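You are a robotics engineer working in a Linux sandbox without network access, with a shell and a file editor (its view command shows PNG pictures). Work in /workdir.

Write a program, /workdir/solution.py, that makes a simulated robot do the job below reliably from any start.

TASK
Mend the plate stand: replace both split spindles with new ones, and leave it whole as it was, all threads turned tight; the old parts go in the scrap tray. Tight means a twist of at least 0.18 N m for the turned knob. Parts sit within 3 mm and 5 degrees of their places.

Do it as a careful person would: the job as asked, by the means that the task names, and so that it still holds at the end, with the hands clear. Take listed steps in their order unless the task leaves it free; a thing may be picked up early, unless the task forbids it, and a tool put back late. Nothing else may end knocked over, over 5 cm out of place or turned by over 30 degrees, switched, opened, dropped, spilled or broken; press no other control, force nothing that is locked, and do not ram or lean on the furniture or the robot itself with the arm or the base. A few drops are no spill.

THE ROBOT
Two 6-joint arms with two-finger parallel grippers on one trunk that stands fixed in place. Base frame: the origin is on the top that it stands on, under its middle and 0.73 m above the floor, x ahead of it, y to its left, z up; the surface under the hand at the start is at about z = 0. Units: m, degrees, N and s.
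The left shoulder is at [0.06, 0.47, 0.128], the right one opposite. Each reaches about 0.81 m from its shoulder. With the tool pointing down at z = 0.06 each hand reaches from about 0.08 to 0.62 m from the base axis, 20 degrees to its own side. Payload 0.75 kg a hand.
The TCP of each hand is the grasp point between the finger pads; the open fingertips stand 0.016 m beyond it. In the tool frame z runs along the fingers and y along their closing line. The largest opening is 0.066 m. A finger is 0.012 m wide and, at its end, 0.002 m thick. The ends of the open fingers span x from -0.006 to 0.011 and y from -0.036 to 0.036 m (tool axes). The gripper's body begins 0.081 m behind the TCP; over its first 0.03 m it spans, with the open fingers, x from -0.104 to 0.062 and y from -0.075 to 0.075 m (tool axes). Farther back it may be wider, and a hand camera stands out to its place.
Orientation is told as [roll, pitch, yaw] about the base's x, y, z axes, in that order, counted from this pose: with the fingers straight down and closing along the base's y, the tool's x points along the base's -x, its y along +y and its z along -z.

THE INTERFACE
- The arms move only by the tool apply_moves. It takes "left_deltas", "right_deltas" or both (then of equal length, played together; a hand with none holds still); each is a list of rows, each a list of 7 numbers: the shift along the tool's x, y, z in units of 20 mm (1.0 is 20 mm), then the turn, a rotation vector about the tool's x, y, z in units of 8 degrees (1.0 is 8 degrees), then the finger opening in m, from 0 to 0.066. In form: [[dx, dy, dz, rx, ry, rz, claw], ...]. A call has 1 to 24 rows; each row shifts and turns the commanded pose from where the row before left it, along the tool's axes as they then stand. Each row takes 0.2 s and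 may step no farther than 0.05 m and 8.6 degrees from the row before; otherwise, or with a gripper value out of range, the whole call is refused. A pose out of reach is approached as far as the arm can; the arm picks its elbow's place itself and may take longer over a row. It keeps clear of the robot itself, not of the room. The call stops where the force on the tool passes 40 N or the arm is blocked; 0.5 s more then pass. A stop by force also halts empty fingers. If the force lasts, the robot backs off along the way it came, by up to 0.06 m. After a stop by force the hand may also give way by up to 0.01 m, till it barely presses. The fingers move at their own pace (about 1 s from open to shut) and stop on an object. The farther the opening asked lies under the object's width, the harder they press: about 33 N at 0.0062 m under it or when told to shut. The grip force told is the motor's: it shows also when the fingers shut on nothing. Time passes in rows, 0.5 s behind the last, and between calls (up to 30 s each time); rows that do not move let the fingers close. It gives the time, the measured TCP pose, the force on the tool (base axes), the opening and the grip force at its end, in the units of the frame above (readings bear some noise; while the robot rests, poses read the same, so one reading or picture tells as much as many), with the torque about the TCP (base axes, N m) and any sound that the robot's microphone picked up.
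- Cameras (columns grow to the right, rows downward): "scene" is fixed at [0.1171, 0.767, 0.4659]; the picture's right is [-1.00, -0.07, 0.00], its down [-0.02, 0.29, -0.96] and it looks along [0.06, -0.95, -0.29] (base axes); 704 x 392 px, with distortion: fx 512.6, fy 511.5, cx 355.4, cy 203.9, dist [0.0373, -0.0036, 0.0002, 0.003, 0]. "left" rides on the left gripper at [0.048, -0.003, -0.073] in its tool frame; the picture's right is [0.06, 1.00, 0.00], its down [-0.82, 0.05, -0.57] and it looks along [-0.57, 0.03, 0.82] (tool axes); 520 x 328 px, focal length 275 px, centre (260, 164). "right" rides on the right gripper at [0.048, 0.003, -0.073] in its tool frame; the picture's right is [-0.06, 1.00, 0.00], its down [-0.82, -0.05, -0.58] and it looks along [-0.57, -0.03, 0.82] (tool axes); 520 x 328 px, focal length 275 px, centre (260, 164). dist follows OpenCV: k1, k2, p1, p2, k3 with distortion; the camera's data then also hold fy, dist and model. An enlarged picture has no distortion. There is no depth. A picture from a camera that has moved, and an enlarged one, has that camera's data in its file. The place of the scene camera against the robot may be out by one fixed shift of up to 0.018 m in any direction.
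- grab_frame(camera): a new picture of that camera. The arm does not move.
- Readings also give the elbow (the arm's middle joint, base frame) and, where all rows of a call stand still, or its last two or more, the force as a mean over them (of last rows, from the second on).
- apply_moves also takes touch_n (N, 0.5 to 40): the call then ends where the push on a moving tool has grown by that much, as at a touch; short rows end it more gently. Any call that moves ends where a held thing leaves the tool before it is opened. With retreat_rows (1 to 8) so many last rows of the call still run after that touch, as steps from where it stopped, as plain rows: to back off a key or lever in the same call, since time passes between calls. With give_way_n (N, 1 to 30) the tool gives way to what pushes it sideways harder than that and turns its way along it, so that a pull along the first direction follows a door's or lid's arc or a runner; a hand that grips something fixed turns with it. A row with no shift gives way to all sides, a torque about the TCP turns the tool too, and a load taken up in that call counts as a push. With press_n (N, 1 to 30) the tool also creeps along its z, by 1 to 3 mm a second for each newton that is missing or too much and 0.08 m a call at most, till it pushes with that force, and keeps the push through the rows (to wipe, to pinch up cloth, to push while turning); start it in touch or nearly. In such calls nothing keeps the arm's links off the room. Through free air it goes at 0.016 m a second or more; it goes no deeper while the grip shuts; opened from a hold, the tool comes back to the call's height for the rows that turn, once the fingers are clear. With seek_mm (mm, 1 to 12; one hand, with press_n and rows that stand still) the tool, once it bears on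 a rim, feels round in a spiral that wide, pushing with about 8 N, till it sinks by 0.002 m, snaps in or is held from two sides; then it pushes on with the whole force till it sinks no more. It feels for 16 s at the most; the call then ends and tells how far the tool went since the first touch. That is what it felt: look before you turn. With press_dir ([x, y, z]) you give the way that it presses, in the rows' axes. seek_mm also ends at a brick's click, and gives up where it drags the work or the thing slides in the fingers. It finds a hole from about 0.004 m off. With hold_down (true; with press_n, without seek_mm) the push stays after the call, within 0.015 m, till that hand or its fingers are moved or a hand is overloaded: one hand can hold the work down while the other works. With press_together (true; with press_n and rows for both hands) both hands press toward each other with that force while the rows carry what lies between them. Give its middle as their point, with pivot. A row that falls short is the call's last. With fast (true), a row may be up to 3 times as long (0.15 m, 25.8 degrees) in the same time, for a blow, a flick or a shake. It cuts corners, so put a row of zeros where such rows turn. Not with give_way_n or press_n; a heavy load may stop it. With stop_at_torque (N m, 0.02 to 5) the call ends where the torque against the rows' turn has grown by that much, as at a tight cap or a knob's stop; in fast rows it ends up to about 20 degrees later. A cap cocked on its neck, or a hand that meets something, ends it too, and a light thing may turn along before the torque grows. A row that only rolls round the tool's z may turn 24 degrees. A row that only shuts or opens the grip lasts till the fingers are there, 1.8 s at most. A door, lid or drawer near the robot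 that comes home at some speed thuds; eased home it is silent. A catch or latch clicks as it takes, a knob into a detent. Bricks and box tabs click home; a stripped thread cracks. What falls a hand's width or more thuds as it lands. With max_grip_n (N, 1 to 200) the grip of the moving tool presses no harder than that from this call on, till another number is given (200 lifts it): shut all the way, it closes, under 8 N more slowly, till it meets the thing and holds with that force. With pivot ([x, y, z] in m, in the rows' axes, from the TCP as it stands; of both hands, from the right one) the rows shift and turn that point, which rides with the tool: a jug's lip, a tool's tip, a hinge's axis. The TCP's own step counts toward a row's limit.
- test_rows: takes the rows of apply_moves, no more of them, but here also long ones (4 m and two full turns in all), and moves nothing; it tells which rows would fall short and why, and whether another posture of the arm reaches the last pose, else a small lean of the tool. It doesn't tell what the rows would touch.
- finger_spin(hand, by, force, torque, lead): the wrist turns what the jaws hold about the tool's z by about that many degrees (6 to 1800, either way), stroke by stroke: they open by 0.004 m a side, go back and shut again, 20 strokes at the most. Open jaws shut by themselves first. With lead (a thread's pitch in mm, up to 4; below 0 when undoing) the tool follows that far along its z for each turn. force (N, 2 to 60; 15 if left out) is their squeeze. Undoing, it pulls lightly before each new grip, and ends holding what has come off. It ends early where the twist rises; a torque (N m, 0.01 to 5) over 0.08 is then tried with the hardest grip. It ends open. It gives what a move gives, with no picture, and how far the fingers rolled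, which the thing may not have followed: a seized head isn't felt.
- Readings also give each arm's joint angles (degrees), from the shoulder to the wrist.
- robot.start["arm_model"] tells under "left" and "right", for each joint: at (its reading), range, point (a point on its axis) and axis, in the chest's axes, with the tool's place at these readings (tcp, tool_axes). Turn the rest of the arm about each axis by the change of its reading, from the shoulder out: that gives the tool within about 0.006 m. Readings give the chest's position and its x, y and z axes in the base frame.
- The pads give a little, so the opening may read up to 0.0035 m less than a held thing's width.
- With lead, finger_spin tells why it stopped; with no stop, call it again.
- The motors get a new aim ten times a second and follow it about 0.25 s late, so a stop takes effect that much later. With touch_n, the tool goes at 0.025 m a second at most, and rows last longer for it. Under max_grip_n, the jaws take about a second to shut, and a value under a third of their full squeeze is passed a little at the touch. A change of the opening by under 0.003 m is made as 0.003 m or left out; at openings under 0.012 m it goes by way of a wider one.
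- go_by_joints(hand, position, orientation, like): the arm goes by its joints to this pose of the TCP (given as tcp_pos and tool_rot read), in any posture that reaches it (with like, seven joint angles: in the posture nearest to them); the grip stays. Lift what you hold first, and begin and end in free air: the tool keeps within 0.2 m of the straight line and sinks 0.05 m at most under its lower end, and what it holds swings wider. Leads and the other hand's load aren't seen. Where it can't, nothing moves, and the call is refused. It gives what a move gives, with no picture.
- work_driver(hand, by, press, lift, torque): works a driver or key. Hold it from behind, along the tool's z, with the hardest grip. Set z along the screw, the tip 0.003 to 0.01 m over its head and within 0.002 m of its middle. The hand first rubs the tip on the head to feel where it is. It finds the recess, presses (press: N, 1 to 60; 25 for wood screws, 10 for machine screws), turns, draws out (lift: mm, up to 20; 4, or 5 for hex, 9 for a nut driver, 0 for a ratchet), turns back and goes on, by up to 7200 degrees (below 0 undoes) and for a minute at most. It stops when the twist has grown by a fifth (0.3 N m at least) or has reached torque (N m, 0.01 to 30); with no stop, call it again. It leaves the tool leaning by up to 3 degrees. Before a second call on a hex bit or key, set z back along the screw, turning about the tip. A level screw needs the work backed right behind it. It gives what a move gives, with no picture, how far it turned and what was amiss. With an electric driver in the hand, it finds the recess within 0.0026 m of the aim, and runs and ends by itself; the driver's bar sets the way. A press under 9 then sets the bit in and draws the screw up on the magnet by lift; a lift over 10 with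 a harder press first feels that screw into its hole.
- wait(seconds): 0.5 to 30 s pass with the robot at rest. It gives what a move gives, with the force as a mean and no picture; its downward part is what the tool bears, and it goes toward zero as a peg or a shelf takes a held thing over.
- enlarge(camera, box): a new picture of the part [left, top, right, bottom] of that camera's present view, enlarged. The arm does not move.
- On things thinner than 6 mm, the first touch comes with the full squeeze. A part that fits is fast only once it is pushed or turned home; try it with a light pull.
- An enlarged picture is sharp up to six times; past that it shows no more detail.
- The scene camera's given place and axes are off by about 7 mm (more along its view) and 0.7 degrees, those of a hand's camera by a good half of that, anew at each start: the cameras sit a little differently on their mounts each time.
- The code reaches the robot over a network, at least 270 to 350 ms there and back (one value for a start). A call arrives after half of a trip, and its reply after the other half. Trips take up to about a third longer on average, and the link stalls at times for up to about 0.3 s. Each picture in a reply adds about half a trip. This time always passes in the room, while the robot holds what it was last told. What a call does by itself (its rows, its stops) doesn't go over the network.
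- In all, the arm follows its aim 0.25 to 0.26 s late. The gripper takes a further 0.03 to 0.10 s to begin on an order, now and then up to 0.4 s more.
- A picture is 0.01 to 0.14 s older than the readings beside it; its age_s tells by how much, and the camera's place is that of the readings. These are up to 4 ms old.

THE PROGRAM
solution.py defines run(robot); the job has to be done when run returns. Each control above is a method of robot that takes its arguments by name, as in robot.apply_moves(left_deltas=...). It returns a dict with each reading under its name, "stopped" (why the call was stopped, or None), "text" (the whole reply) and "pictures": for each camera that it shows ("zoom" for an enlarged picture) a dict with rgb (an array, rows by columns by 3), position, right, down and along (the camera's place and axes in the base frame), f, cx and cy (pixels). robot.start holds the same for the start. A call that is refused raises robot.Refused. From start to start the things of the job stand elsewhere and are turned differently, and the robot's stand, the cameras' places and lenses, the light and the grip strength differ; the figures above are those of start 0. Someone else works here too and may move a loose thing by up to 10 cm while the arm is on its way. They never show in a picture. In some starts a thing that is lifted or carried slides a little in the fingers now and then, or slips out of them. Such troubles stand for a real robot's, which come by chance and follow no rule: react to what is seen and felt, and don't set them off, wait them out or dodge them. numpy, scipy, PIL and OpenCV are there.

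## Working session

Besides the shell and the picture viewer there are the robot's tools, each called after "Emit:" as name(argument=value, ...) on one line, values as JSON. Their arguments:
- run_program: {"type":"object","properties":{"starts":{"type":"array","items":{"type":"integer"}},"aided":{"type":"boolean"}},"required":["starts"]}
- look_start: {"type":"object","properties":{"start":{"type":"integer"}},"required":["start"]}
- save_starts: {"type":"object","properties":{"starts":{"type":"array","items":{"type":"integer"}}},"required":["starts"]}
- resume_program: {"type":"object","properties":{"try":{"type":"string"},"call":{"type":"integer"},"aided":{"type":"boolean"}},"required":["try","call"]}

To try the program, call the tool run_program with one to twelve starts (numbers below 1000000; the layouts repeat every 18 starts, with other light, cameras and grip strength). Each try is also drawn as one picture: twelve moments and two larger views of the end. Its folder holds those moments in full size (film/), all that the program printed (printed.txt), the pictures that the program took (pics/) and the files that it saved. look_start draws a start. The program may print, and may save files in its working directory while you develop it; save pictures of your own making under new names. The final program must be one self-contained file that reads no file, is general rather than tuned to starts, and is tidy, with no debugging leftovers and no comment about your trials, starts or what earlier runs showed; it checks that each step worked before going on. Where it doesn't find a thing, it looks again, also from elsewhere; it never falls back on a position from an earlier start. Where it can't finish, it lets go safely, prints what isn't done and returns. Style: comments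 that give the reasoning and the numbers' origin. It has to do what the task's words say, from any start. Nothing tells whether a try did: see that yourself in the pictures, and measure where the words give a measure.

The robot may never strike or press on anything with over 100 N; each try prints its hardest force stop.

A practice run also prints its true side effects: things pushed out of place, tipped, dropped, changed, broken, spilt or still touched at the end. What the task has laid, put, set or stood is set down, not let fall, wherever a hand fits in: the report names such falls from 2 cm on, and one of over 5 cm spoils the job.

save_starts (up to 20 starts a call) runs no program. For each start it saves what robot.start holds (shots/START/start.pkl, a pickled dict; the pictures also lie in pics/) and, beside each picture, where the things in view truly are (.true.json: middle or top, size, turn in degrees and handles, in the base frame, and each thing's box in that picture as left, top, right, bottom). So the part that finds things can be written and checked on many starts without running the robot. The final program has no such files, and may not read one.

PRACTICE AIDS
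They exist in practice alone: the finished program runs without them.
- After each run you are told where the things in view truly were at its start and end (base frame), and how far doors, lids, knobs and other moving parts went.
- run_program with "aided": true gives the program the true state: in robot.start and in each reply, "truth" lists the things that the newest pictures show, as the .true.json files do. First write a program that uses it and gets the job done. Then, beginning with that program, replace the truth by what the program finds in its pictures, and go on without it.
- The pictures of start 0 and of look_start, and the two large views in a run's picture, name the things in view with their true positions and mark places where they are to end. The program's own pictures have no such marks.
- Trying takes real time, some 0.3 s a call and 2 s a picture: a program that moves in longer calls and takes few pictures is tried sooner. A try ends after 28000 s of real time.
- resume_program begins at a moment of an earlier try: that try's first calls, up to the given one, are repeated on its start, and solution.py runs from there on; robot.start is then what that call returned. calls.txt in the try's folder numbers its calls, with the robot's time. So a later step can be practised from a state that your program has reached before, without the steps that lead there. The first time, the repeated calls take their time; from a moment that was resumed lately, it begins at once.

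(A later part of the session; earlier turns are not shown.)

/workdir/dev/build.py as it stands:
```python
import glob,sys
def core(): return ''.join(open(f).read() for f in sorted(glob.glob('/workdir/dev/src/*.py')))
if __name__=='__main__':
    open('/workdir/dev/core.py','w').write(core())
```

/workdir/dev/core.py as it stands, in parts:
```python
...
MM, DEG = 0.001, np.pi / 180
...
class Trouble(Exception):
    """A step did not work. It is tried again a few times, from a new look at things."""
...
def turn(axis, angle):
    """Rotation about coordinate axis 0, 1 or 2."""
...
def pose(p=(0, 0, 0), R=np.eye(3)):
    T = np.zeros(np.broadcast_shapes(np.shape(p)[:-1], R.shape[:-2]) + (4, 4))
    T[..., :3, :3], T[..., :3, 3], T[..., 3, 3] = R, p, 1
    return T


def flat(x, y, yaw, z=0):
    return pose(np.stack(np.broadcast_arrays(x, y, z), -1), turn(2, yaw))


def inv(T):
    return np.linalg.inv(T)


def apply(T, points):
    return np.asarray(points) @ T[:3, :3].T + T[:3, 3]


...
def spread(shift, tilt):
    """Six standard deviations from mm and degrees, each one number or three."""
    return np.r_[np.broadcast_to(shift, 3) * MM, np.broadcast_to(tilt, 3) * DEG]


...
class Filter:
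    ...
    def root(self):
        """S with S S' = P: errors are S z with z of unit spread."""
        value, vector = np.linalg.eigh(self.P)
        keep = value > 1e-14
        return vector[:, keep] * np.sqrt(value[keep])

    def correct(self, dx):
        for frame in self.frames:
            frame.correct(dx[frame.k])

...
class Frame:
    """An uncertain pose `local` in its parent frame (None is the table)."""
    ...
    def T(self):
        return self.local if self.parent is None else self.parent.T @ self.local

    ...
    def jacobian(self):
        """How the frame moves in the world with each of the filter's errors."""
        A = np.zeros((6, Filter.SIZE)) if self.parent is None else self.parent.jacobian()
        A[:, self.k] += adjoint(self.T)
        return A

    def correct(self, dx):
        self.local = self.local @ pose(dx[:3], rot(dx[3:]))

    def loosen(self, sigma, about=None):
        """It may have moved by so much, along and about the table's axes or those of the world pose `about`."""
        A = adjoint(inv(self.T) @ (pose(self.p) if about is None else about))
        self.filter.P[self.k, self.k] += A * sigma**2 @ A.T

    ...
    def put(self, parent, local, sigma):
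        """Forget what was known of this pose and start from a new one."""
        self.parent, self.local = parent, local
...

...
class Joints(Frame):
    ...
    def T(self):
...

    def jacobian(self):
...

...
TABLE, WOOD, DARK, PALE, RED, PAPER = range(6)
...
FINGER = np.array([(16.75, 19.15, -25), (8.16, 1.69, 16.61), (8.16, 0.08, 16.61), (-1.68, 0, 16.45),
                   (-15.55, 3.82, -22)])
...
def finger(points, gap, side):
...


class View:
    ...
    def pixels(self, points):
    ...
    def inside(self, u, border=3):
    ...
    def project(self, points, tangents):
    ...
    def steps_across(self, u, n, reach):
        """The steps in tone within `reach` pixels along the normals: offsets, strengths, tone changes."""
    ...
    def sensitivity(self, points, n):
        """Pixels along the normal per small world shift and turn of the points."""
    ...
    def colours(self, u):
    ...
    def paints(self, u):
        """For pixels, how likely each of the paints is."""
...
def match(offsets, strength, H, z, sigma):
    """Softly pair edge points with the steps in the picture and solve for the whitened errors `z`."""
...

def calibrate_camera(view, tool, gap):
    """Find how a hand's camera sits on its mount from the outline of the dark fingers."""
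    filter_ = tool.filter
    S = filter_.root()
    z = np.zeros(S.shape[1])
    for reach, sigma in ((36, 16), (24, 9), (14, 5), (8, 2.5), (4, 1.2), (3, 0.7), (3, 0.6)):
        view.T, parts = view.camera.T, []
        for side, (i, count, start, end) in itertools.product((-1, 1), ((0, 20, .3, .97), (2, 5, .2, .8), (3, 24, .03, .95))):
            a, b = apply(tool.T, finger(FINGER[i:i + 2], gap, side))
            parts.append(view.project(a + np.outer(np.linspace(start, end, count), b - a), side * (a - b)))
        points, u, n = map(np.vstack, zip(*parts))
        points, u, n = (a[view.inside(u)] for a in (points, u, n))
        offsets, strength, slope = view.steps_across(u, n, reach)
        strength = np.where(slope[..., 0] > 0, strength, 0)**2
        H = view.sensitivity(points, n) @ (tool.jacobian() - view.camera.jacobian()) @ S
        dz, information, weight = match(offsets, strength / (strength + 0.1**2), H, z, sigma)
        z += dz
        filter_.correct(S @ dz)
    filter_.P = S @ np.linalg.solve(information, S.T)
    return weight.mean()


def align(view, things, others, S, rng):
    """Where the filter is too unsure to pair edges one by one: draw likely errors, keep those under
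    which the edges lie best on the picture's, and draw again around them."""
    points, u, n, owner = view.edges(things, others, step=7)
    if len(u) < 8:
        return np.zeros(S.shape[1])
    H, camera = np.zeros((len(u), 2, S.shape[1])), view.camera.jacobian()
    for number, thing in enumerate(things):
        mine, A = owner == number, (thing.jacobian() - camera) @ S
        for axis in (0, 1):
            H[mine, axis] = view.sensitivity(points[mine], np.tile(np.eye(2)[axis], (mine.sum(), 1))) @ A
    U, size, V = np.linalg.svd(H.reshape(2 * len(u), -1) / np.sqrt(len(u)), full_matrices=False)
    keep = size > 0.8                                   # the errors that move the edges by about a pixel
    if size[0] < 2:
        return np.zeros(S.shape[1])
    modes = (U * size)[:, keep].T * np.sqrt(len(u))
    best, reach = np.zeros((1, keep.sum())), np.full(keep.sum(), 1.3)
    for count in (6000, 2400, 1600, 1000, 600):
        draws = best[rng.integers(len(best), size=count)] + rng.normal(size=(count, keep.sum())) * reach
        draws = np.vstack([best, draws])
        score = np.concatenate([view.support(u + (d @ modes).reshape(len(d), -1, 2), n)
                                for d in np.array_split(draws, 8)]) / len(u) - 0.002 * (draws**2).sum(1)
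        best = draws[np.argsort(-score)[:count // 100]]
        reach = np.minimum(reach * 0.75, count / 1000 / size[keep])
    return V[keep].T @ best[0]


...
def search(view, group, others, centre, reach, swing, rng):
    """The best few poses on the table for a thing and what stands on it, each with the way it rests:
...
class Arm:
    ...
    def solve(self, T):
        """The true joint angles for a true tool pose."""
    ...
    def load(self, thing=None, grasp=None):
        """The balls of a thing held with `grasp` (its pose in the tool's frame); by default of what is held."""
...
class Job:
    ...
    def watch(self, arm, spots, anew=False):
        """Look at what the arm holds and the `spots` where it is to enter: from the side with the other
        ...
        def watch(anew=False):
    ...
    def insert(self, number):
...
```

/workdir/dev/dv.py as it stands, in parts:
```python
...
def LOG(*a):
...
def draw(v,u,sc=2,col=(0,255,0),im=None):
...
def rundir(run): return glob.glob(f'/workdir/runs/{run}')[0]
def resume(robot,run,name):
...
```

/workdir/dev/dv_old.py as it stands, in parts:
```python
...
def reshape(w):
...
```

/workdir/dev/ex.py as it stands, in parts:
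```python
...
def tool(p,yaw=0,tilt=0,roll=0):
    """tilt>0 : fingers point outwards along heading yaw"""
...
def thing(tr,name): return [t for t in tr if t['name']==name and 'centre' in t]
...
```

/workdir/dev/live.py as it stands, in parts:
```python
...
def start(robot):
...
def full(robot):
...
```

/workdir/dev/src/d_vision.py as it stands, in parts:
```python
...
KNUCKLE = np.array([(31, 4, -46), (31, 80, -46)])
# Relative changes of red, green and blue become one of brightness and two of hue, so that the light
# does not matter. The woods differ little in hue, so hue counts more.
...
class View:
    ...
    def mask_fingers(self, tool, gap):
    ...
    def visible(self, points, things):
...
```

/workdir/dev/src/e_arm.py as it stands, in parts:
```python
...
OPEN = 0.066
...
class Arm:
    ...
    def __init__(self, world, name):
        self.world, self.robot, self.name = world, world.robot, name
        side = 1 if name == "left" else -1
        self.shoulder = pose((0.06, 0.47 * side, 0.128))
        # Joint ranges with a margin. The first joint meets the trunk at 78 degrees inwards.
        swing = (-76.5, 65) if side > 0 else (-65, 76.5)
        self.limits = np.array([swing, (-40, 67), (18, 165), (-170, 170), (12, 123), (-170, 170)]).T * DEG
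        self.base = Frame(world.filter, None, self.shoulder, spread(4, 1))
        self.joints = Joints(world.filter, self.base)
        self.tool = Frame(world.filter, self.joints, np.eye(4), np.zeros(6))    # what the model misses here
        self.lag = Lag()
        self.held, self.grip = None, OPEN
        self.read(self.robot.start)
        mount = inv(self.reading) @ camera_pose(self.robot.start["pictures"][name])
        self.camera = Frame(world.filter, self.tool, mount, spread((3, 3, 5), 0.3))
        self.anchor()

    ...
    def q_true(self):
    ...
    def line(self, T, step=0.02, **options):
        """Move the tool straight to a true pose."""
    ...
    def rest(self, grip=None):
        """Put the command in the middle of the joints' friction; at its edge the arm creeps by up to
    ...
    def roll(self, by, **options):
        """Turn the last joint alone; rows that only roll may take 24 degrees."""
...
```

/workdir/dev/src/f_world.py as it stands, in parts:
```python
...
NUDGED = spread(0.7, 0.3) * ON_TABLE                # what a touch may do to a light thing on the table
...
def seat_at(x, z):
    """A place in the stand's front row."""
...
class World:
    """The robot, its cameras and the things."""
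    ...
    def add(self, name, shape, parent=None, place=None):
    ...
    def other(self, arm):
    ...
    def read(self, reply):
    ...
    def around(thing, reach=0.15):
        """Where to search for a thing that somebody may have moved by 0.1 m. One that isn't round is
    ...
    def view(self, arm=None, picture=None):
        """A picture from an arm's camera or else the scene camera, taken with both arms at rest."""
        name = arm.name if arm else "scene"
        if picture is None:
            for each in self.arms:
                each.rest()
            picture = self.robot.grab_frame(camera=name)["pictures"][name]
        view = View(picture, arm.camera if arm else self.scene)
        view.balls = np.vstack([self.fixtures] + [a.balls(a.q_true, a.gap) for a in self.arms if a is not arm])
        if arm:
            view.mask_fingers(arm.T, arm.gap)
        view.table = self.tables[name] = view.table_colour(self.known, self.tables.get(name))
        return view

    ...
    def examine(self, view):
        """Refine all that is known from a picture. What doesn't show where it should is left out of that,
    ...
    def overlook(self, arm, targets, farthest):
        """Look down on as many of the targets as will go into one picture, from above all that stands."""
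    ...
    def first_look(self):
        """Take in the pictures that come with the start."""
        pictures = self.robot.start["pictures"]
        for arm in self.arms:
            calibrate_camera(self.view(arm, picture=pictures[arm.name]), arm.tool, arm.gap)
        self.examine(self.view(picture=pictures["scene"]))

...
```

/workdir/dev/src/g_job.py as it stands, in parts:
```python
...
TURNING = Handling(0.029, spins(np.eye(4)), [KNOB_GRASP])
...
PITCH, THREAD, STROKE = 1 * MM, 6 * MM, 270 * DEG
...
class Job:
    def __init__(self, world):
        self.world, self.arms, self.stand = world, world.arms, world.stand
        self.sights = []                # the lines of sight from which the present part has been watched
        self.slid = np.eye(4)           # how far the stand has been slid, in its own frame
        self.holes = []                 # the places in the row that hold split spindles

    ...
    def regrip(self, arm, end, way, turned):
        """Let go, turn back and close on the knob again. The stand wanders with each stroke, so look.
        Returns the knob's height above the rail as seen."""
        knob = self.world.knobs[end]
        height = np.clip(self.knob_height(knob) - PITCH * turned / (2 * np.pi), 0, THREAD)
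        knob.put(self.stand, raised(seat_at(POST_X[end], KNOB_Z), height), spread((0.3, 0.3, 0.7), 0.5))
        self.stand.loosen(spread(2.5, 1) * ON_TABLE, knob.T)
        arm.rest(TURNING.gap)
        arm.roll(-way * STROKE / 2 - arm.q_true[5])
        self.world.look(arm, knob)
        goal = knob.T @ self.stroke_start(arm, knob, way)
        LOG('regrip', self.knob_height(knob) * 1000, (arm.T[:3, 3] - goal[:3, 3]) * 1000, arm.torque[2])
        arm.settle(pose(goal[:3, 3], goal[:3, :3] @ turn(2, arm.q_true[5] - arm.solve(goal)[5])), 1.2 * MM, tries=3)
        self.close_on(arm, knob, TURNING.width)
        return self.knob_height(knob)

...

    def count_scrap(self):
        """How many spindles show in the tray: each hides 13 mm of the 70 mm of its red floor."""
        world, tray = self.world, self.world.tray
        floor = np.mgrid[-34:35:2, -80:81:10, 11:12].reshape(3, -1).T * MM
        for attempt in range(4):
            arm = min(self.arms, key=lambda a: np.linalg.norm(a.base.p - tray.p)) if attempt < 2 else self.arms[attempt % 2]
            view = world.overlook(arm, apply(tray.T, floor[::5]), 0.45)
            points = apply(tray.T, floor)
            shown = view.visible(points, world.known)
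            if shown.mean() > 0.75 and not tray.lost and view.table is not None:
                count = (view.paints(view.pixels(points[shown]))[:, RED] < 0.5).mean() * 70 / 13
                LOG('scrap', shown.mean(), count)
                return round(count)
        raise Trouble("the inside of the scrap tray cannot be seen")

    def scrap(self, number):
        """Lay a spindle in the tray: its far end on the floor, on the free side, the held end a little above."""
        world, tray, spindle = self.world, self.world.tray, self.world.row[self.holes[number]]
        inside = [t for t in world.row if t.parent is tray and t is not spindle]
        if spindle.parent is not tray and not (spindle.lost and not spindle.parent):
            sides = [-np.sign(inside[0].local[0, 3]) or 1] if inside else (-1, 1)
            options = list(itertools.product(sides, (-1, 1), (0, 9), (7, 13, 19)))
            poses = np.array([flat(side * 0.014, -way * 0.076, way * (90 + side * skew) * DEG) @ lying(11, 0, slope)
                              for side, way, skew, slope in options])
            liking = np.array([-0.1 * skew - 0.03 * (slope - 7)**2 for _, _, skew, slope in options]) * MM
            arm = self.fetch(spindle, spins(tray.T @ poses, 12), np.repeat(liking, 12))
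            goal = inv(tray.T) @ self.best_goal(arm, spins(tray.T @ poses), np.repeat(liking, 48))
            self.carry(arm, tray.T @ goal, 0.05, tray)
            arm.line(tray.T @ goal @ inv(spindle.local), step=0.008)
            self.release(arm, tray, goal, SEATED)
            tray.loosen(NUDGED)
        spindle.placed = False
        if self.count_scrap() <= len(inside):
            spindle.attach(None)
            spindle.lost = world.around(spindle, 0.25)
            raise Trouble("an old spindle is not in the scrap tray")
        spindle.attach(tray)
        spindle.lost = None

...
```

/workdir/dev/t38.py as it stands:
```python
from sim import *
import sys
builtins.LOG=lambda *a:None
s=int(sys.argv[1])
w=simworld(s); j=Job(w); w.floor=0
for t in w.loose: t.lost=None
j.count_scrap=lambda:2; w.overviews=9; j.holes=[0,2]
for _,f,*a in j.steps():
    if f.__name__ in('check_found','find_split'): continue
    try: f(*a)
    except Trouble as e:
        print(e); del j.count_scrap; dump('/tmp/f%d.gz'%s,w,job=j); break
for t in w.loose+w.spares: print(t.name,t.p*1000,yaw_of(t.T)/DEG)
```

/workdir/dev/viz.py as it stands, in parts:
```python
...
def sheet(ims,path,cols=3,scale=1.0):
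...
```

View /workdir/pics/s.jpg

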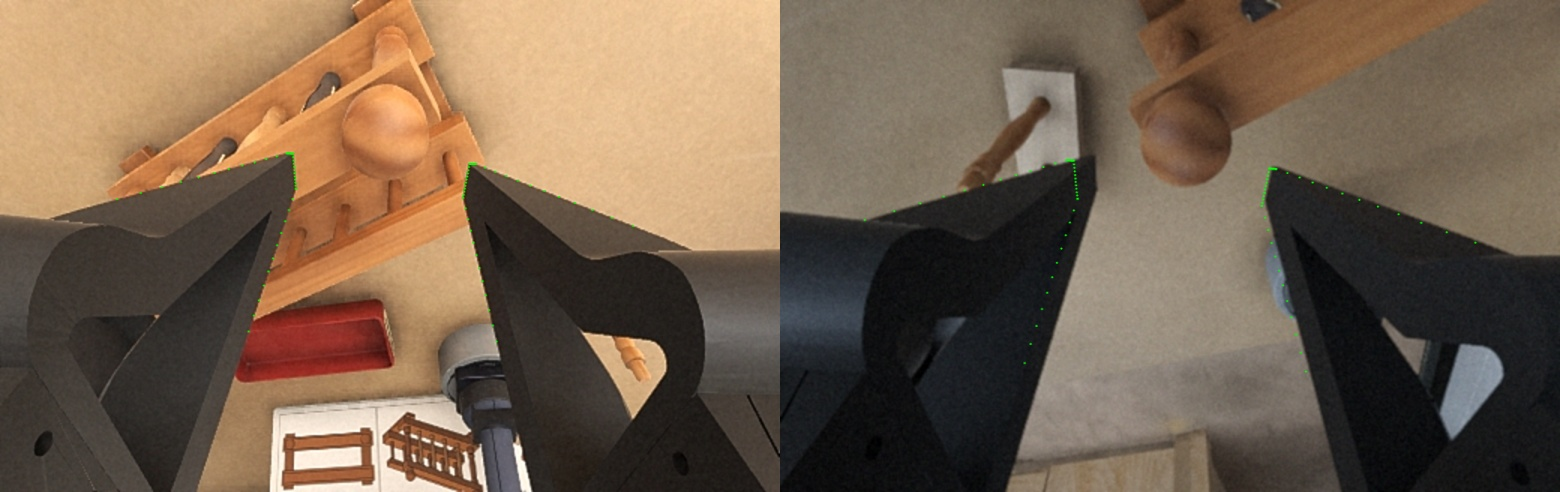

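Emit:
save_starts(starts=[312,304,307,400,401,402,403,404,405,406,407,408,409,410,411,412,413,414,415,416])

```text
shots/312: start.pkl, pics/000_scene.true.json, pics/000_right.true.json, pics/000_left.true.json
shots/304: start.pkl, pics/000_scene.true.json, pics/000_right.true.json, pics/000_left.true.json
shots/307: start.pkl, pics/000_scene.true.json, pics/000_right.true.json, pics/000_left.true.json
shots/400: start.pkl, pics/000_scene.true.json, pics/000_right.true.json, pics/000_left.true.json
shots/401: start.pkl, pics/000_scene.true.json, pics/000_right.true.json, pics/000_left.true.json
shots/402: start.pkl, pics/000_scene.true.json, pics/000_right.true.json, pics/000_left.true.json
shots/403: start.pkl, pics/000_scene.true.json, pics/000_right.true.json, pics/000_left.true.json
shots/404: start.pkl, pics/000_scene.true.json, pics/000_right.true.json, pics/000_left.true.json
shots/405: start.pkl, pics/000_scene.true.json, pics/000_right.true.json, pics/000_left.true.json
shots/406: start.pkl, pics/000_scene.true.json, pics/000_right.true.json, pics/000_left.true.json
shots/407: start.pkl, pics/000_scene.true.json, pics/000_right.true.json, pics/000_left.true.json
shots/408: start.pkl, pics/000_scene.true.json, pics/000_right.true.json, pics/000_left.true.json
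shots/409: start.pkl, pics/000_scene.true.json, pics/000_right.true.json, pics/000_left.true.json
shots/410: start.pkl, pics/000_scene.true.json, pics/000_right.true.json, pics/000_left.true.json
shots/411: start.pkl, pics/000_scene.true.json, pics/000_right.true.json, pics/000_left.true.json
shots/412: start.pkl, pics/000_scene.true.json, pics/000_right.true.json, pics/000_left.true.json
shots/413: start.pkl, pics/000_scene.true.json, pics/000_right.true.json, pics/000_left.true.json
shots/414: start.pkl, pics/000_scene.true.json, pics/000_right.true.json, pics/000_left.true.json
shots/415: start.pkl, pics/000_scene.true.json, pics/000_right.true.json, pics/000_left.true.json
shots/416: start.pkl, pics/000_scene.true.json, pics/000_right.true.json, pics/000_left.true.json
```

View /workdir/shots/312/pics/000_left.png

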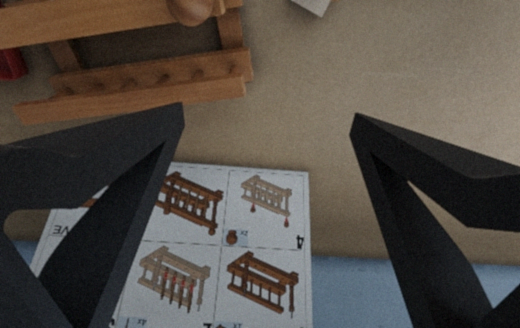

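```bash
cd /workdir; cp dev/core.py /tmp/core_old.py; python3 - <<'EOF'
p='dev/src/d_vision.py'; s=open(p).read()
a=s.index("def calibrate_camera"); b=s.index("def align(")
s=s[:a]+'''def calibrate_camera(view, tool, gap, rng):
    """Find how a hand's camera sits on its mount from the outline of the dark fingers: first by trying
    many shifts, as the fingers' faces have shading edges too, then exactly.
    Returns how well the worst of their long edges shows, from 0 to 1."""
    def outline():
        view.T, parts = view.camera.T, []
        for number, (side, k) in enumerate(itertools.product((-1, 1), (0, 2, 3))):
            a, b = apply(tool.T, finger(FINGER[k:k + 2], gap, side))
            along = np.linspace(*{0: (0.3, 0.97, 20), 2: (0.2, 0.8, 5), 3: (0.03, 0.95, 24)}[k])
            parts.append((*view.project(a + np.outer(along, b - a), side * (a - b)), np.full(len(along), number)))
        parts = [np.concatenate(part) for part in zip(*parts)]
        return [part[view.inside(parts[1])] for part in parts]

    points, _, n, _ = outline()
    light, best = np.log(view.smooth.mean(2)), np.zeros((1, 3))
    for reach, aside in ((6 * MM, 5), (2 * MM, 3), (0.7 * MM, 2)):
        shifts = best[rng.integers(len(best), size=4000)] + rng.normal(size=(4000, 3)) * reach
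        u = view.pixels(points - shifts[:, None])
        outer, inner = (np.clip(np.round(u + side * aside * n), 0, view.size - 1).astype(int) for side in (1, -1))
        contrast = light[outer[..., 1], outer[..., 0]] - light[inner[..., 1], inner[..., 0]]
        best = shifts[np.argsort(-np.clip(contrast, -0.3, 0.7).mean(1))[:20]]
    view.camera.correct(np.r_[best[0] @ view.T[:3, :3], 0, 0, 0])
    filter_ = tool.filter
    S = filter_.root()
    z = np.zeros(S.shape[1])
    for reach, sigma in ((5, 2), (4, 1.2), (3, 0.7), (3, 0.6)):
        points, u, n, edge = outline()
        offsets, strength, slope = view.steps_across(u, n, reach)
        strength = np.where(slope[..., 0] > 0, strength, 0)**2
        H = view.sensitivity(points, n) @ (tool.jacobian() - view.camera.jacobian()) @ S
        dz, information, weight = match(offsets, strength / (strength + 0.1**2), H, z, sigma)
        z += dz
        filter_.correct(S @ dz)
    filter_.P = S @ np.linalg.solve(information, S.T)
    return min(weight[edge == number].mean() for number in (0, 2, 3, 5))


'''+s[b:]
open(p,'w').write(s)
p='dev/src/f_world.py'; s=open(p).read()
s=s.replace("arm.tool, arm.gap)\n        self.examine","arm.tool, arm.gap, self.rng)\n        self.examine")
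open(p,'w').write(s)
EOF
python3 dev/build.py; cd dev; export OPENBLAS_NUM_THREADS=1; cat > t42.py <<'EOF'
from dv import *
import sys; sys.path.insert(0,'/tmp'); import core_old
class R: pass
out=[]
for d in sorted(glob.glob('/workdir/shots/*'),key=lambda x:int(x.split('/')[-1])):
    r=R(); r.start=pickle.load(open(d+'/start.pkl','rb'))
    w=World(r); o=core_old.World(r)
    for a,b in zip(w.arms,o.arms):
        L=a.camera.local[:3,3].copy(); t=time.time()
        q=calibrate_camera(w.view(a,picture=r.start['pictures'][a.name]),a.tool,a.gap,w.rng); t=time.time()-t
        core_old.calibrate_camera(o.view(b,picture=r.start['pictures'][a.name]),b.tool,b.gap)
        out.append((d.split('/')[-1]+a.name[0],q,np.linalg.norm(a.camera.local[:3,3]-b.camera.local[:3,3])*1000,(a.camera.local[:3,3]-L)*1000))
print(t)
for x in sorted(out,key=lambda x:x[1])[:12]: print(x[0],'%.2f %.1f'%x[1:3],x[3])
print()
for x in sorted(out,key=lambda x:-x[2])[:8]: print(x[0],'%.2f %.1f'%x[1:3],x[3])
D=np.array([x[3] for x in out]); print(D.mean(0),D.std(0),abs(D).max(0))
EOF
python3 t42.py
```

```text
0.27846217155456543
304l 0.00 0.1 [-4.05 -0.65  1.71]
34l 0.13 0.1 [-1.85  5.51 -2.21]
16l 0.17 0.0 [ 0.13 -0.84  4.01]
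412l 0.43 0.1 [-4.27 -3.43 -0.47]
25l 0.57 0.1 [ 6.58 -0.1  -2.77]
32r 0.59 0.0 [0.54 0.45 0.53]
22r 0.62 0.1 [  2.99  -3.1  -10.92]
404l 0.63 0.0 [-3.95 -1.56  2.91]
14r 0.64 0.1 [-4.71  3.71 -2.63]
312l 0.65 10.7 [ 3.29 -3.68 -8.56]
403l 0.67 0.0 [ 2.1  -0.23  0.83]
7l 0.67 0.0 [ 1.8  -0.19 -1.42]

312l 0.65 10.7 [ 3.29 -3.68 -8.56]
22r 0.62 0.1 [  2.99  -3.1  -10.92]
8r 0.68 0.1 [-0.42 -6.19 -4.59]
34l 0.13 0.1 [-1.85  5.51 -2.21]
17r 0.78 0.1 [-3.48 -3.9  -0.57]
14l 0.85 0.1 [3.6  4.65 4.86]
12l 0.81 0.1 [ 1.53  5.15 -1.79]
35l 0.75 0.1 [ 3.44 -3.77  0.65]
[-0.44 -0.01  0.24] [3.6  2.39 4.33] [ 8.11  6.19 11.31]
```

```bash
cd /workdir/dev; export OPENBLAS_NUM_THREADS=1; cat > t43.py <<'EOF'
from dv import *
builtins.LOG=lambda *a:None
ims=[]
floor = np.mgrid[-34:35:2, -80:81:10, 11:12].reshape(3, -1).T * MM
for s in(305,310,311,313):
    d=rundir(f'043_start{s}')
    for n in re.findall(r'^#(\d+) scrap',open(d+'/log.txt').read(),re.M)[:2]:
        w,n,m=load(f'{d}/v{int(n):04d}.gz'); v=m['view']; w.examine(v)
        u=v.pixels(apply(w.tray.T,floor)); c=u.mean(0).astype(int); red=v.paints(u)[:,RED]>.5
        im=draw(v,u[~red],sc=3); im=np.pad(im,((300,300),(300,300),(0,0)))
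        ims.append(im[c[1]*3+60:c[1]*3+540,c[0]*3+60:c[0]*3+540])
sheet(ims,'/workdir/pics/s.jpg',cols=4,scale=.8)
EOF
python3 t43.py
```

```text
(no output)
```

View /workdir/pics/s.jpg

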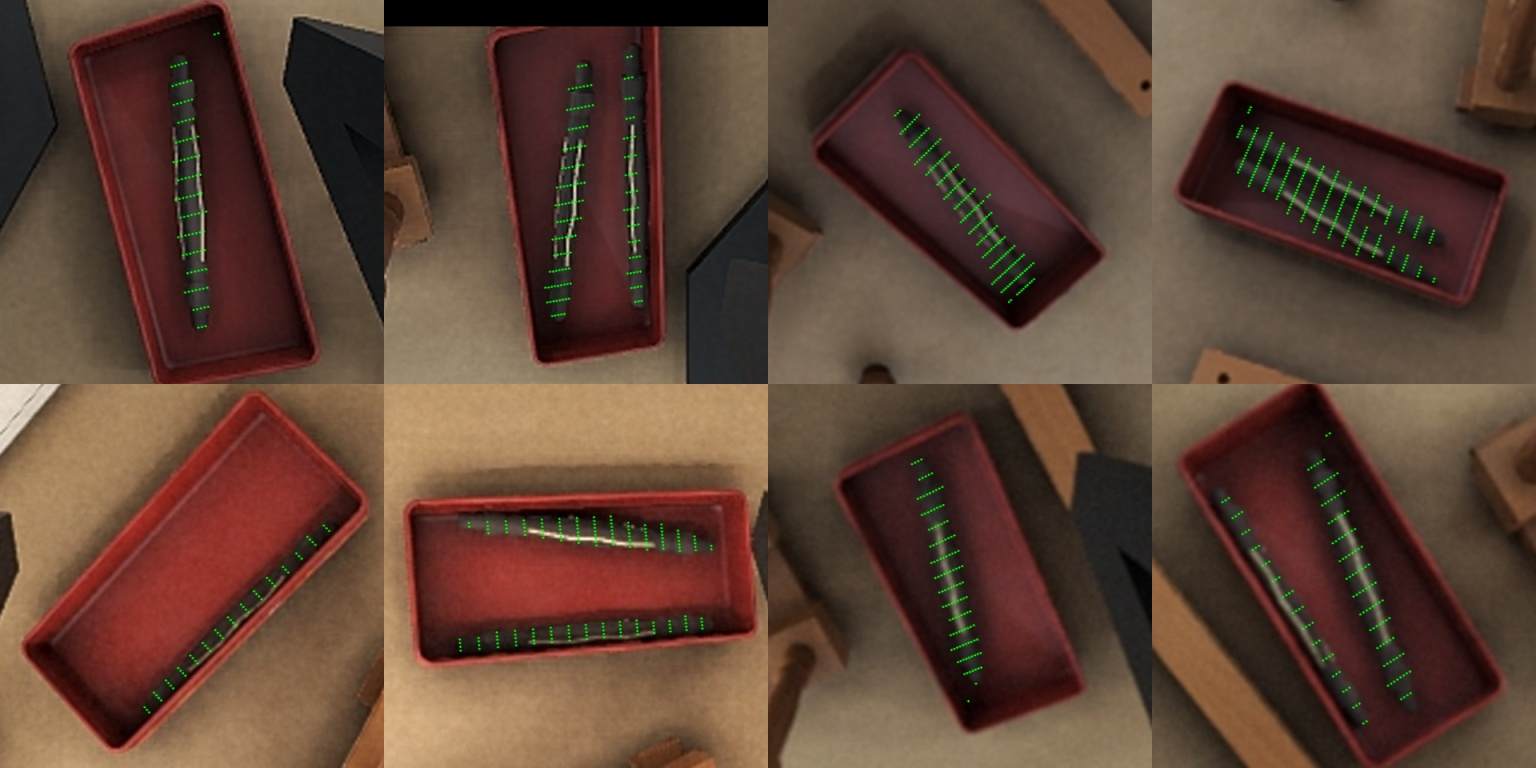

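```bash
cd /workdir/dev; export OPENBLAS_NUM_THREADS=1; cat > t43.py <<'EOF'
from dv import *
builtins.LOG=lambda *a:None
floor = np.mgrid[-36:37, -50:51:10, 11:12].reshape(3, -1).T * MM
for d in sorted(glob.glob('/workdir/runs/04[23]*')):
    out=[]
    for n in re.findall(r'^#(\d+) scrap',open(d+'/log.txt').read(),re.M)[:3]:
        w,n,m=load(f'{d}/v{int(n):04d}.gz'); v=m['view']; w.examine(v)
        P=apply(w.tray.T,floor); r=(v.colours(v.pixels(P)+.5)-v.table)[:,0]; q=np.quantile(r,.8)
        B=(r<.35*q).reshape(73,-1); runs=(np.diff(np.pad(B,((1,0),(0,0))).astype(int),axis=0)>0).sum(0)
        s=apply(inv(w.tray.T),v.T[:3,3])
        out.append(f'q{q:.2f} w{B.sum(0).mean():.1f} r{runs.mean():.1f} side{np.degrees(np.arctan(abs(s[0])/s[2])):.0f}')
    print(d[-3:],' | '.join(out))
EOF
python3 t43.py
```

```text
301 q0.56 w13.8 r1.0 side1 | q0.34 w31.4 r2.0 side2
302 q0.57 w13.7 r1.0 side6 | q0.44 w27.5 r2.0 side8
303 q0.53 w14.4 r1.0 side11 | q0.30 w17.0 r1.0 side6
304 q0.55 w14.5 r1.0 side5 | q0.54 w26.2 r2.0 side4
305 q0.55 w13.6 r1.0 side3 | q0.43 w22.1 r2.0 side7 | q0.44 w22.2 r2.0 side2
306 q0.58 w12.7 r1.0 side6 | q0.40 w27.1 r2.0 side2
307 q0.52 w14.6 r1.0 side4 | q0.51 w26.6 r2.0 side1
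308 q0.57 w14.0 r1.0 side5 | q0.54 w26.5 r2.0 side0
309 q0.61 w13.3 r1.0 side4 | q0.47 w26.4 r1.4 side12
310 q0.33 w13.2 r1.0 side9 | q0.40 w27.5 r2.0 side13
311 q0.71 w7.9 r1.0 side14 | q0.68 w24.1 r2.0 side4 | q0.69 w23.5 r2.0 side3
312 
313 q0.49 w14.8 r1.0 side7 | q0.48 w21.8 r2.0 side4 | q0.49 w22.1 r2.0 side3
314 q0.45 w13.9 r1.0 side3 | q0.37 w29.3 r1.0 side9
```

```bash
cd /workdir; python3 - <<'EOF'
p='dev/src/g_job.py'; s=open(p).read()
a=s.index("    def count_scrap(self):"); b=s.index("    def scrap(self, number):")
s=s[:a]+'''    def tray_cover(self):
        """How wide a strip of the tray's red floor is covered. One spindle covers 13 mm, or half of that
        where it lies under a wall."""
        world, tray = self.world, self.world.tray
        floor = np.mgrid[-36:37, -50:51:10, 11:12].reshape(3, -1).T * MM
        arms = sorted(self.arms, key=lambda a: np.linalg.norm(a.base.p - tray.p))
        for attempt in range(4):
            view = world.overlook(arms[attempt // 3], apply(tray.T, floor[::7] * [1, 1.8, 1]), 0.45)
            points = apply(tray.T, floor)
            shown = view.visible(points, world.known)
            if shown.mean() > 0.85 and not tray.lost and view.table is not None:
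                red = (view.colours(view.pixels(points[shown]) + 0.5) - view.table)[:, 0]
                LOG('cover', shown.mean(), (red < 0.35 * np.quantile(red, 0.8)).mean() * 73)
                return (red < 0.35 * np.quantile(red, 0.8)).mean() * 73 * MM
        raise Trouble("the inside of the scrap tray cannot be seen")

'''+s[b:]
s=s.replace('''        if spindle.parent is not tray and not (spindle.lost and not spindle.parent):
''','''        sought = spindle.lost and not spindle.parent        # it has been searched for on the table in vain
        if spindle.parent is not tray and not sought:
''')
s=s.replace('''            tray.loosen(NUDGED)
        spindle.placed = False
        if self.count_scrap() <= len(inside):
''','''            self.laid.add(spindle)
            tray.loosen(NUDGED)
        # One spindle may hide the other. So it also counts if it was let go in the tray and lies nowhere around.
        spindle.placed = False
        if self.tray_cover() < (4 + 14 * number) * MM and not (sought and spindle in self.laid):
''')
s=s.replace('''        self.holes = [] ''','''        self.laid = set()               # the spindles that have been let go in the tray
        self.holes = [] ''')
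s=s.replace('''        arm.rest(TURNING.gap)
        arm.roll(-way * STROKE / 2 - arm.q_true[5])''','''        arm.rest(OPEN)                                      # wide, so as not to catch a knob that has wandered
        arm.roll(-way * STROKE / 2 - arm.q_true[5])''')
open(p,'w').write(s)

p='dev/src/f_world.py'; s=open(p).read()
s=s.replace('''        if arm:
            view.mask_fingers(arm.T, arm.gap)
''','''        if arm:
            if not arm.calibrated and self.overviews <= 4:  # a finger may have stood before something dark
                arm.calibrated = calibrate_camera(view, arm.tool, arm.gap, self.rng) > 0.5
                LOG('calibrated', arm.name, arm.calibrated, arm.camera.local[:3, 3] * 1000)
                view.T = arm.camera.T
            view.mask_fingers(arm.T, arm.gap)
''')
s=s.replace('''            calibrate_camera(self.view(arm, picture=pictures[arm.name]), arm.tool, arm.gap, self.rng)
''','''            self.view(arm, pictures[arm.name])
''')
open(p,'w').write(s)
p='dev/src/e_arm.py'; s=open(p).read()
s=s.replace("self.held, self.grip = None, OPEN","self.held, self.grip, self.calibrated = None, OPEN, False")
s=s.replace("self.camera = Frame(world.filter, self.tool, mount, spread((3, 3, 5), 0.3))","self.camera = Frame(world.filter, self.tool, mount, MOUNT)")
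open(p,'w').write(s)
p='dev/src/d_vision.py'; s=open(p).read()
s=s.replace('''    view.camera.correct(np.r_[best[0] @ view.T[:3, :3], 0, 0, 0])
''','''    view.camera.put(tool, inv(tool.T) @ pose(best[0]) @ view.T, MOUNT)
''')
s=s.replace('''# Relative changes of red''','''MOUNT = spread(4, 0.3)                              # how far off a hand's camera sits on its mount
# Relative changes of red''')
open(p,'w').write(s)
for f in('dev/t14.py','dev/t38.py'):
    s=open(f).read().replace("j.count_scrap=lambda:2","j.tray_cover=lambda:1").replace("del j.count_scrap","del j.tray_cover"); open(f,'w').write(s)
EOF
python3 dev/build.py; for x in "305 760 830" "306 570 640"; do set -- $x; echo == $1; awk -v a=$2 -v b=$3 '{n=substr($1,2)+0} n>=a&&n<=b' runs/043_start$1/log.txt | cut -c1-130; done; python3 dev/track.py 043_start305 'plate stand' 4;  python3 dev/track.py 043_start306 'plate stand' 4
```

```text
== 305
#766 regrip 2.095 [-0.95  1.07 -0.85] -0.11
#773 regrip 1.372 [ 0.87 -1.04 -0.95] -0.08
#780 regrip 0.498 [-0.72 -0.38  0.02] -0.06
   #783 1612.3 left {'stop_at_torque': 0.12} [0.1672, 0.0415, 0.2022] F [-0.4, 2.7, -0.7] [0.1, 0.06, -0.35] gap 0.0266 29.2 ['sto
#786 regrip 0.395 [-2.78 -0.02 -0.31] -0.07
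#791 twist 0.1
#792 twist 0.07
#793 twist 0.1
#794 twist 0.11
#795 twist 0.08
#796 twist 0.1
#799 twist 0.27
#800 twist 0.24
#801 twist 0.18
#802 twist 0.36
#803 twist 0.45
#804 twist 0.54
#804 tight 0.092 [0.18 0.15 0.09 0.27 0.36 0.45]
#808 DID 10 screw_on 246  stand 1/0 | knob 1/0 | p tray 4/-1 |  block 2/0 | eaflet 3/-0
#808 STEP screw the second knob on tight
#816 reconsider knob False [0.73 0.73 0.73 0.   0.02 0.  ] 0.081
#816 TROUBLE screw_on the knob is not where it was
#826 reconsider knob True [0.46 0.47 0.46 0.46 0.43 0.42] 0.001
== 306
#570 regrip 5.966 [ 0.95  0.15 -0.63] -0.05
#576 regrip 5.327 [ 0.54 -0.2  -0.24] -0.09
#582 regrip 4.634 [ 0.24 -0.27  0.41] -0.08
#588 regrip 3.803 [ 0.6  -0.13  0.44] -0.12
#594 regrip 3.116 [ 0.56 -0.08  0.79] -0.14
#601 regrip 2.475 [ 1.15 -1.93 -0.2 ] -0.11
#608 regrip 1.54 [1.08 0.17 0.57] -0.08
#614 regrip 0.787 [0.89 0.56 0.79] -0.12
   #619 1284.3 right {'stop_at_torque': 0.12} [0.3207, -0.1631, 0.1953] F [2.9, 3.2, 4.5] [-0.01, 0.08, -0.1] gap 0.0 26.2 ['stopp
#622 reconsider plate stand False [0.15 0.14 0.12 0.11 0.05 0.02] 0.003
#622 TROUBLE screw_on the knob is not where it was
#630 reconsider plate stand True [0.57 0.57 0.58 0.57 0.57 0.44] 0.021
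#1 [209, -77, 94] -82.0 ; #36 [219, -71, 94] -87.0 ; #177 [218, -73, 94] -85.0 ; #650 [217, -77, 94] -85.0 ; #681 [220, -78, 94] -87.0 ; #804 [223, -75, 94] -89.0 ; 
#1 [367, -47, 94] -90.0 ; #484 [366, -43, 94] -89.0 ; #619 [376, -25, 94] -90.0 ; #621 [362, -25, 103] -90.0 8; #624 [370, -28, 94] -93.0 ; 
```

```bash
cd /workdir; sed -n '/DID 8/,/DID 9/p' runs/043_start303/log.txt | grep -v '^ ' | grep -v ' side ' | cut -c1-130 | head -50
```

```text
#352 DID 8 insert 76  stand 6/0 | p rail 4/0 | knob 4/11 | knob 6/-5 | p tray 6/0 |  block 5/-0 | eaflet 6/-0
#352 STEP put the top rail back
#374 vantage 200 1.0 [-0.89  0.43 -0.17] 0.983
#389 land 0 [-1.05  0.22 34.71 -1.2   0.29 35.85] [ 0.31 -0.07 31.39  0.16 -0.01 31.73]
#390 down [-0.73 -0.15 26.48 -0.93 -0.07 26.42]
#393 seen [-0.72  0.94 28.08 -0.77  0.96 27.27]
#397 push [-0.62 -0.68 21.83 -0.75 -0.63 22.36] False
#401 push [-0.77  0.47 21.08 -1.    0.56 20.82] True
#410 push [-0.47 -0.31 20.79  0.03 -0.52 21.09] True
#419 push [-0.23  0.25 23.44  0.29  0.14 16.71] True
#428 push [-0.31  0.87 23.85 -0.47  0.97 19.68] True
#437 push [-0.49  0.59 22.96  0.    0.43 18.92] True
#446 push [-0.59 -0.59 20.29 -0.62 -0.58 20.72] True
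#455 push [-0.78 -0.37 20.08 -0.44 -0.48 17.19] True
#464 push [-0.64  0.37 22.33  0.22  0.15 14.7 ] True
#473 push [-0.58  0.69 22.93  0.35  0.4  16.94] True
#482 push [-0.76  0.51 21.4   0.32  0.13 16.04] True
#491 push [-0.32  0.99 22.12 -0.21  1.   17.03] True
#491 TROUBLE replace_rail the top rail does not go all the way down
Traceback (most recent call last):
core.Trouble: the top rail does not go all the way down
#498 vantage 200 1.0 [-0.85  0.47 -0.24] 0.974
#511 land 0 [ 0.01 -0.25 34.59  0.2  -0.33 35.18] [-0.4  -0.48 29.27  0.17 -0.71 29.87]
#512 down [-0.69 -0.39 25.09 -0.73 -0.38 24.86]
#515 seen [ 0.13  0.12 27.39 -0.01  0.24 22.31]
#519 push [-0.25 -0.14 18.97 -0.12 -0.19 18.69] False
#523 push [ 0.05  0.03 12.71  0.65 -0.21 12.12] False
#527 push [ 0.26  0.04  5.9  -0.57  0.39  6.86] False
#531 push [-0.17  0.07  0.56  0.34 -0.14  0.76] False
#533 DID 9 replace_rail 227  stand 5/-0 | knob 5/11 | knob 6/-5 | p tray 4/-1 |  block 5/-0 | eaflet 6/-1
```

```bash
cd /workdir; cat > dev/lands.py <<'EOF'
import sys,glob,re
for d in sorted(glob.glob(f'/workdir/runs/{sys.argv[1]}*')):
    out=[];cur=None
    for l in open(d+'/log.txt'):
        m=re.match(r'#\d+ STEP (.*)',l)
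        if m: cur=['']; out.append(cur)
        if cur is None: continue
        if ' land ' in l: cur[0]+='L'
        if ' push ' in l: cur[0]+='S' if 'True' in l else 'p'
        if ' vantage ' in l: cur[0]+='v'
        if 'TROUBLE' in l: cur[0]+='!'
        m=re.search(r' tight (\S+) \[(.*)\]',l)
        if m: r=[float(x) for x in m.group(2).split()]; cur[0]+=f' {float(m.group(1)):.2f}/{len(r)}/{sum(r[-3:])/3:.2f}'
    print(d[-3:],' | '.join(c[0] for c in out if c[0]))
EOF
python3 dev/lands.py '04[23]'; grep -h ' side ' runs/043*/log.txt | awk '{print $3}' | sort -n | head -12 | tr '\n' ' '; python3 dev/ov.py 043_start303 2 1 400 418 463 464
```

```text
301 vLLvLLv!vLSSSSSpppS | vLLpS | vLpppp | vL 0.10/6/0.30 | vL 0.08/3/0.36
302 vLp | vLp | vLpppp | vL 0.10/3/0.37 | vL 0.08/3/0.33
303 vLpS | vLp | vLpSSSSSSSSSSS!vLpppp | vLL 0.10/3/0.39 | vLS 0.08/6/0.35
304 vLp | vLp | vLLpppp | vL 0.09/7/0.32 | vL 0.08/14/0.30
305 ! | !! | vLLpSSSSp | vLpp | vLpSSpSppp | vLL 0.09/6/0.36 | !vL 0.11/5/0.30
306 vLp | vLpp | vLLpSppp | vL 0.08/2/0.27 | vLv! 0.10/7/0.36
307 vLp | vLLvLp | vLppppp | vL 0.12/7/0.36 | vL 0.11/8/0.34
308 vLLvLpp | vvLpp | vLpppp | vLL 0.10/3/0.34 | vL 0.11/3/0.36
309 vLp | vvLp | vLpppppS | vL 0.08/4/0.32 | vL 0.10/3/0.29
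310 vLpp | vLpS | vLpSSSpppp | vLLvL 0.08/3/0.28 | vL 0.06/3/0.31
311 !!!!!!
312 !!!!!!
313 !!!!!!
314 vLp | vLp | vLpSpppp | vL 0.08/3/0.37 | vvL 0.11/3/0.37
nan nan 0.268 0.377 0.402 0.406 0.427 0.439 0.447 0.467 0.472 0.496 4
```

View /workdir/pics/s.jpg

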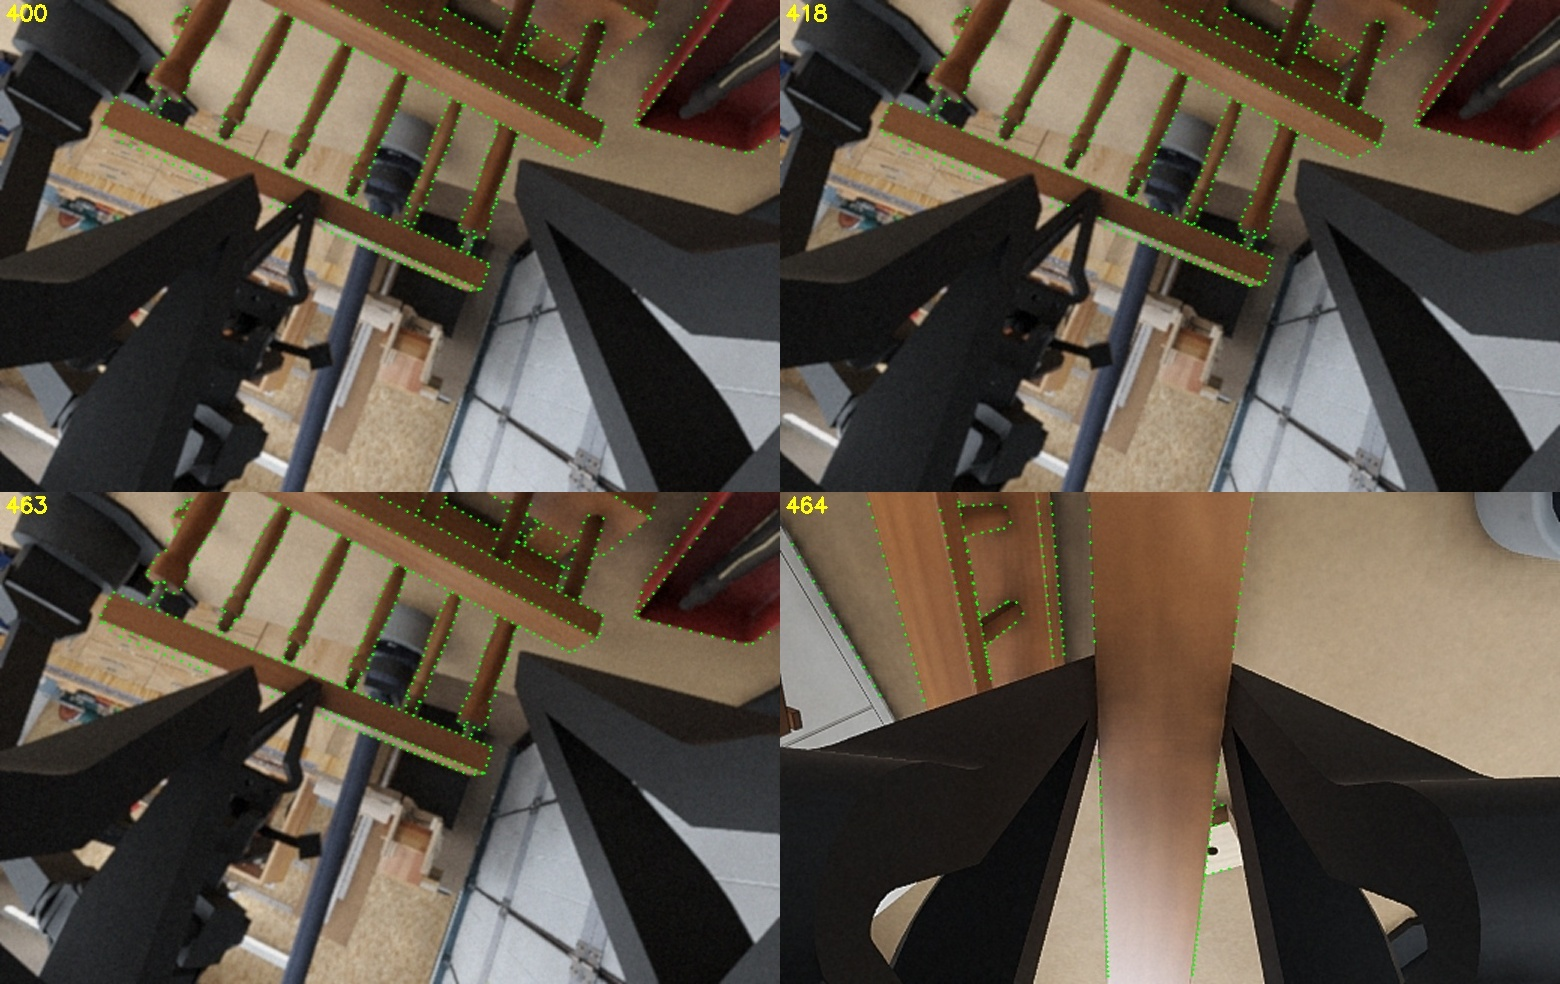

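```bash
cd /workdir; cat > solution.py <<'EOF'
import os; os.environ['OPENBLAS_NUM_THREADS']='1'
import sys; sys.path.insert(0,'/workdir/dev')
from live import *
def run(robot):
    w,m=resume(robot,'043_start303','v0401'); w.examine(m['view']); j=Job(w); j.sights=[X]
    for a in w.arms: a.calibrated=True
    arm=[a for a in w.arms if a.held][0]; thing=arm.held; seat=seat_at(0,RAIL_Z); mates=np.outer(POST_X,X)*MM
    def over(h,aside=0*Z,yaw=0): return pose(h*Z+aside)@w.stand.T@seat@flat(0,0,yaw)@inv(thing.local)
    def offsets(): return apply(thing.T,mates)-apply(w.stand.T@seat,mates)
    for attempt in range(6):
        height=offsets()[:,2].max()
        if height<.017: break
        for k in range(3):
            for s in(1,-1):
                arm.line(over(height-3*MM,turn(2,(attempt*.5+k)*np.pi/3)@X*2*MM*s,s*.6*DEG*(k!=0)),touching=True); LOG(k,s,offsets().ravel()*1000,arm.force)
        arm.line(over(height-4*MM),touching=True)
        w.stand.loosen(NUDGED); j.watch(arm,apply(w.stand.T@seat,mates+.032*Z)); LOG('push',offsets().ravel()*1000)
EOF
```

```text
(no output)
```

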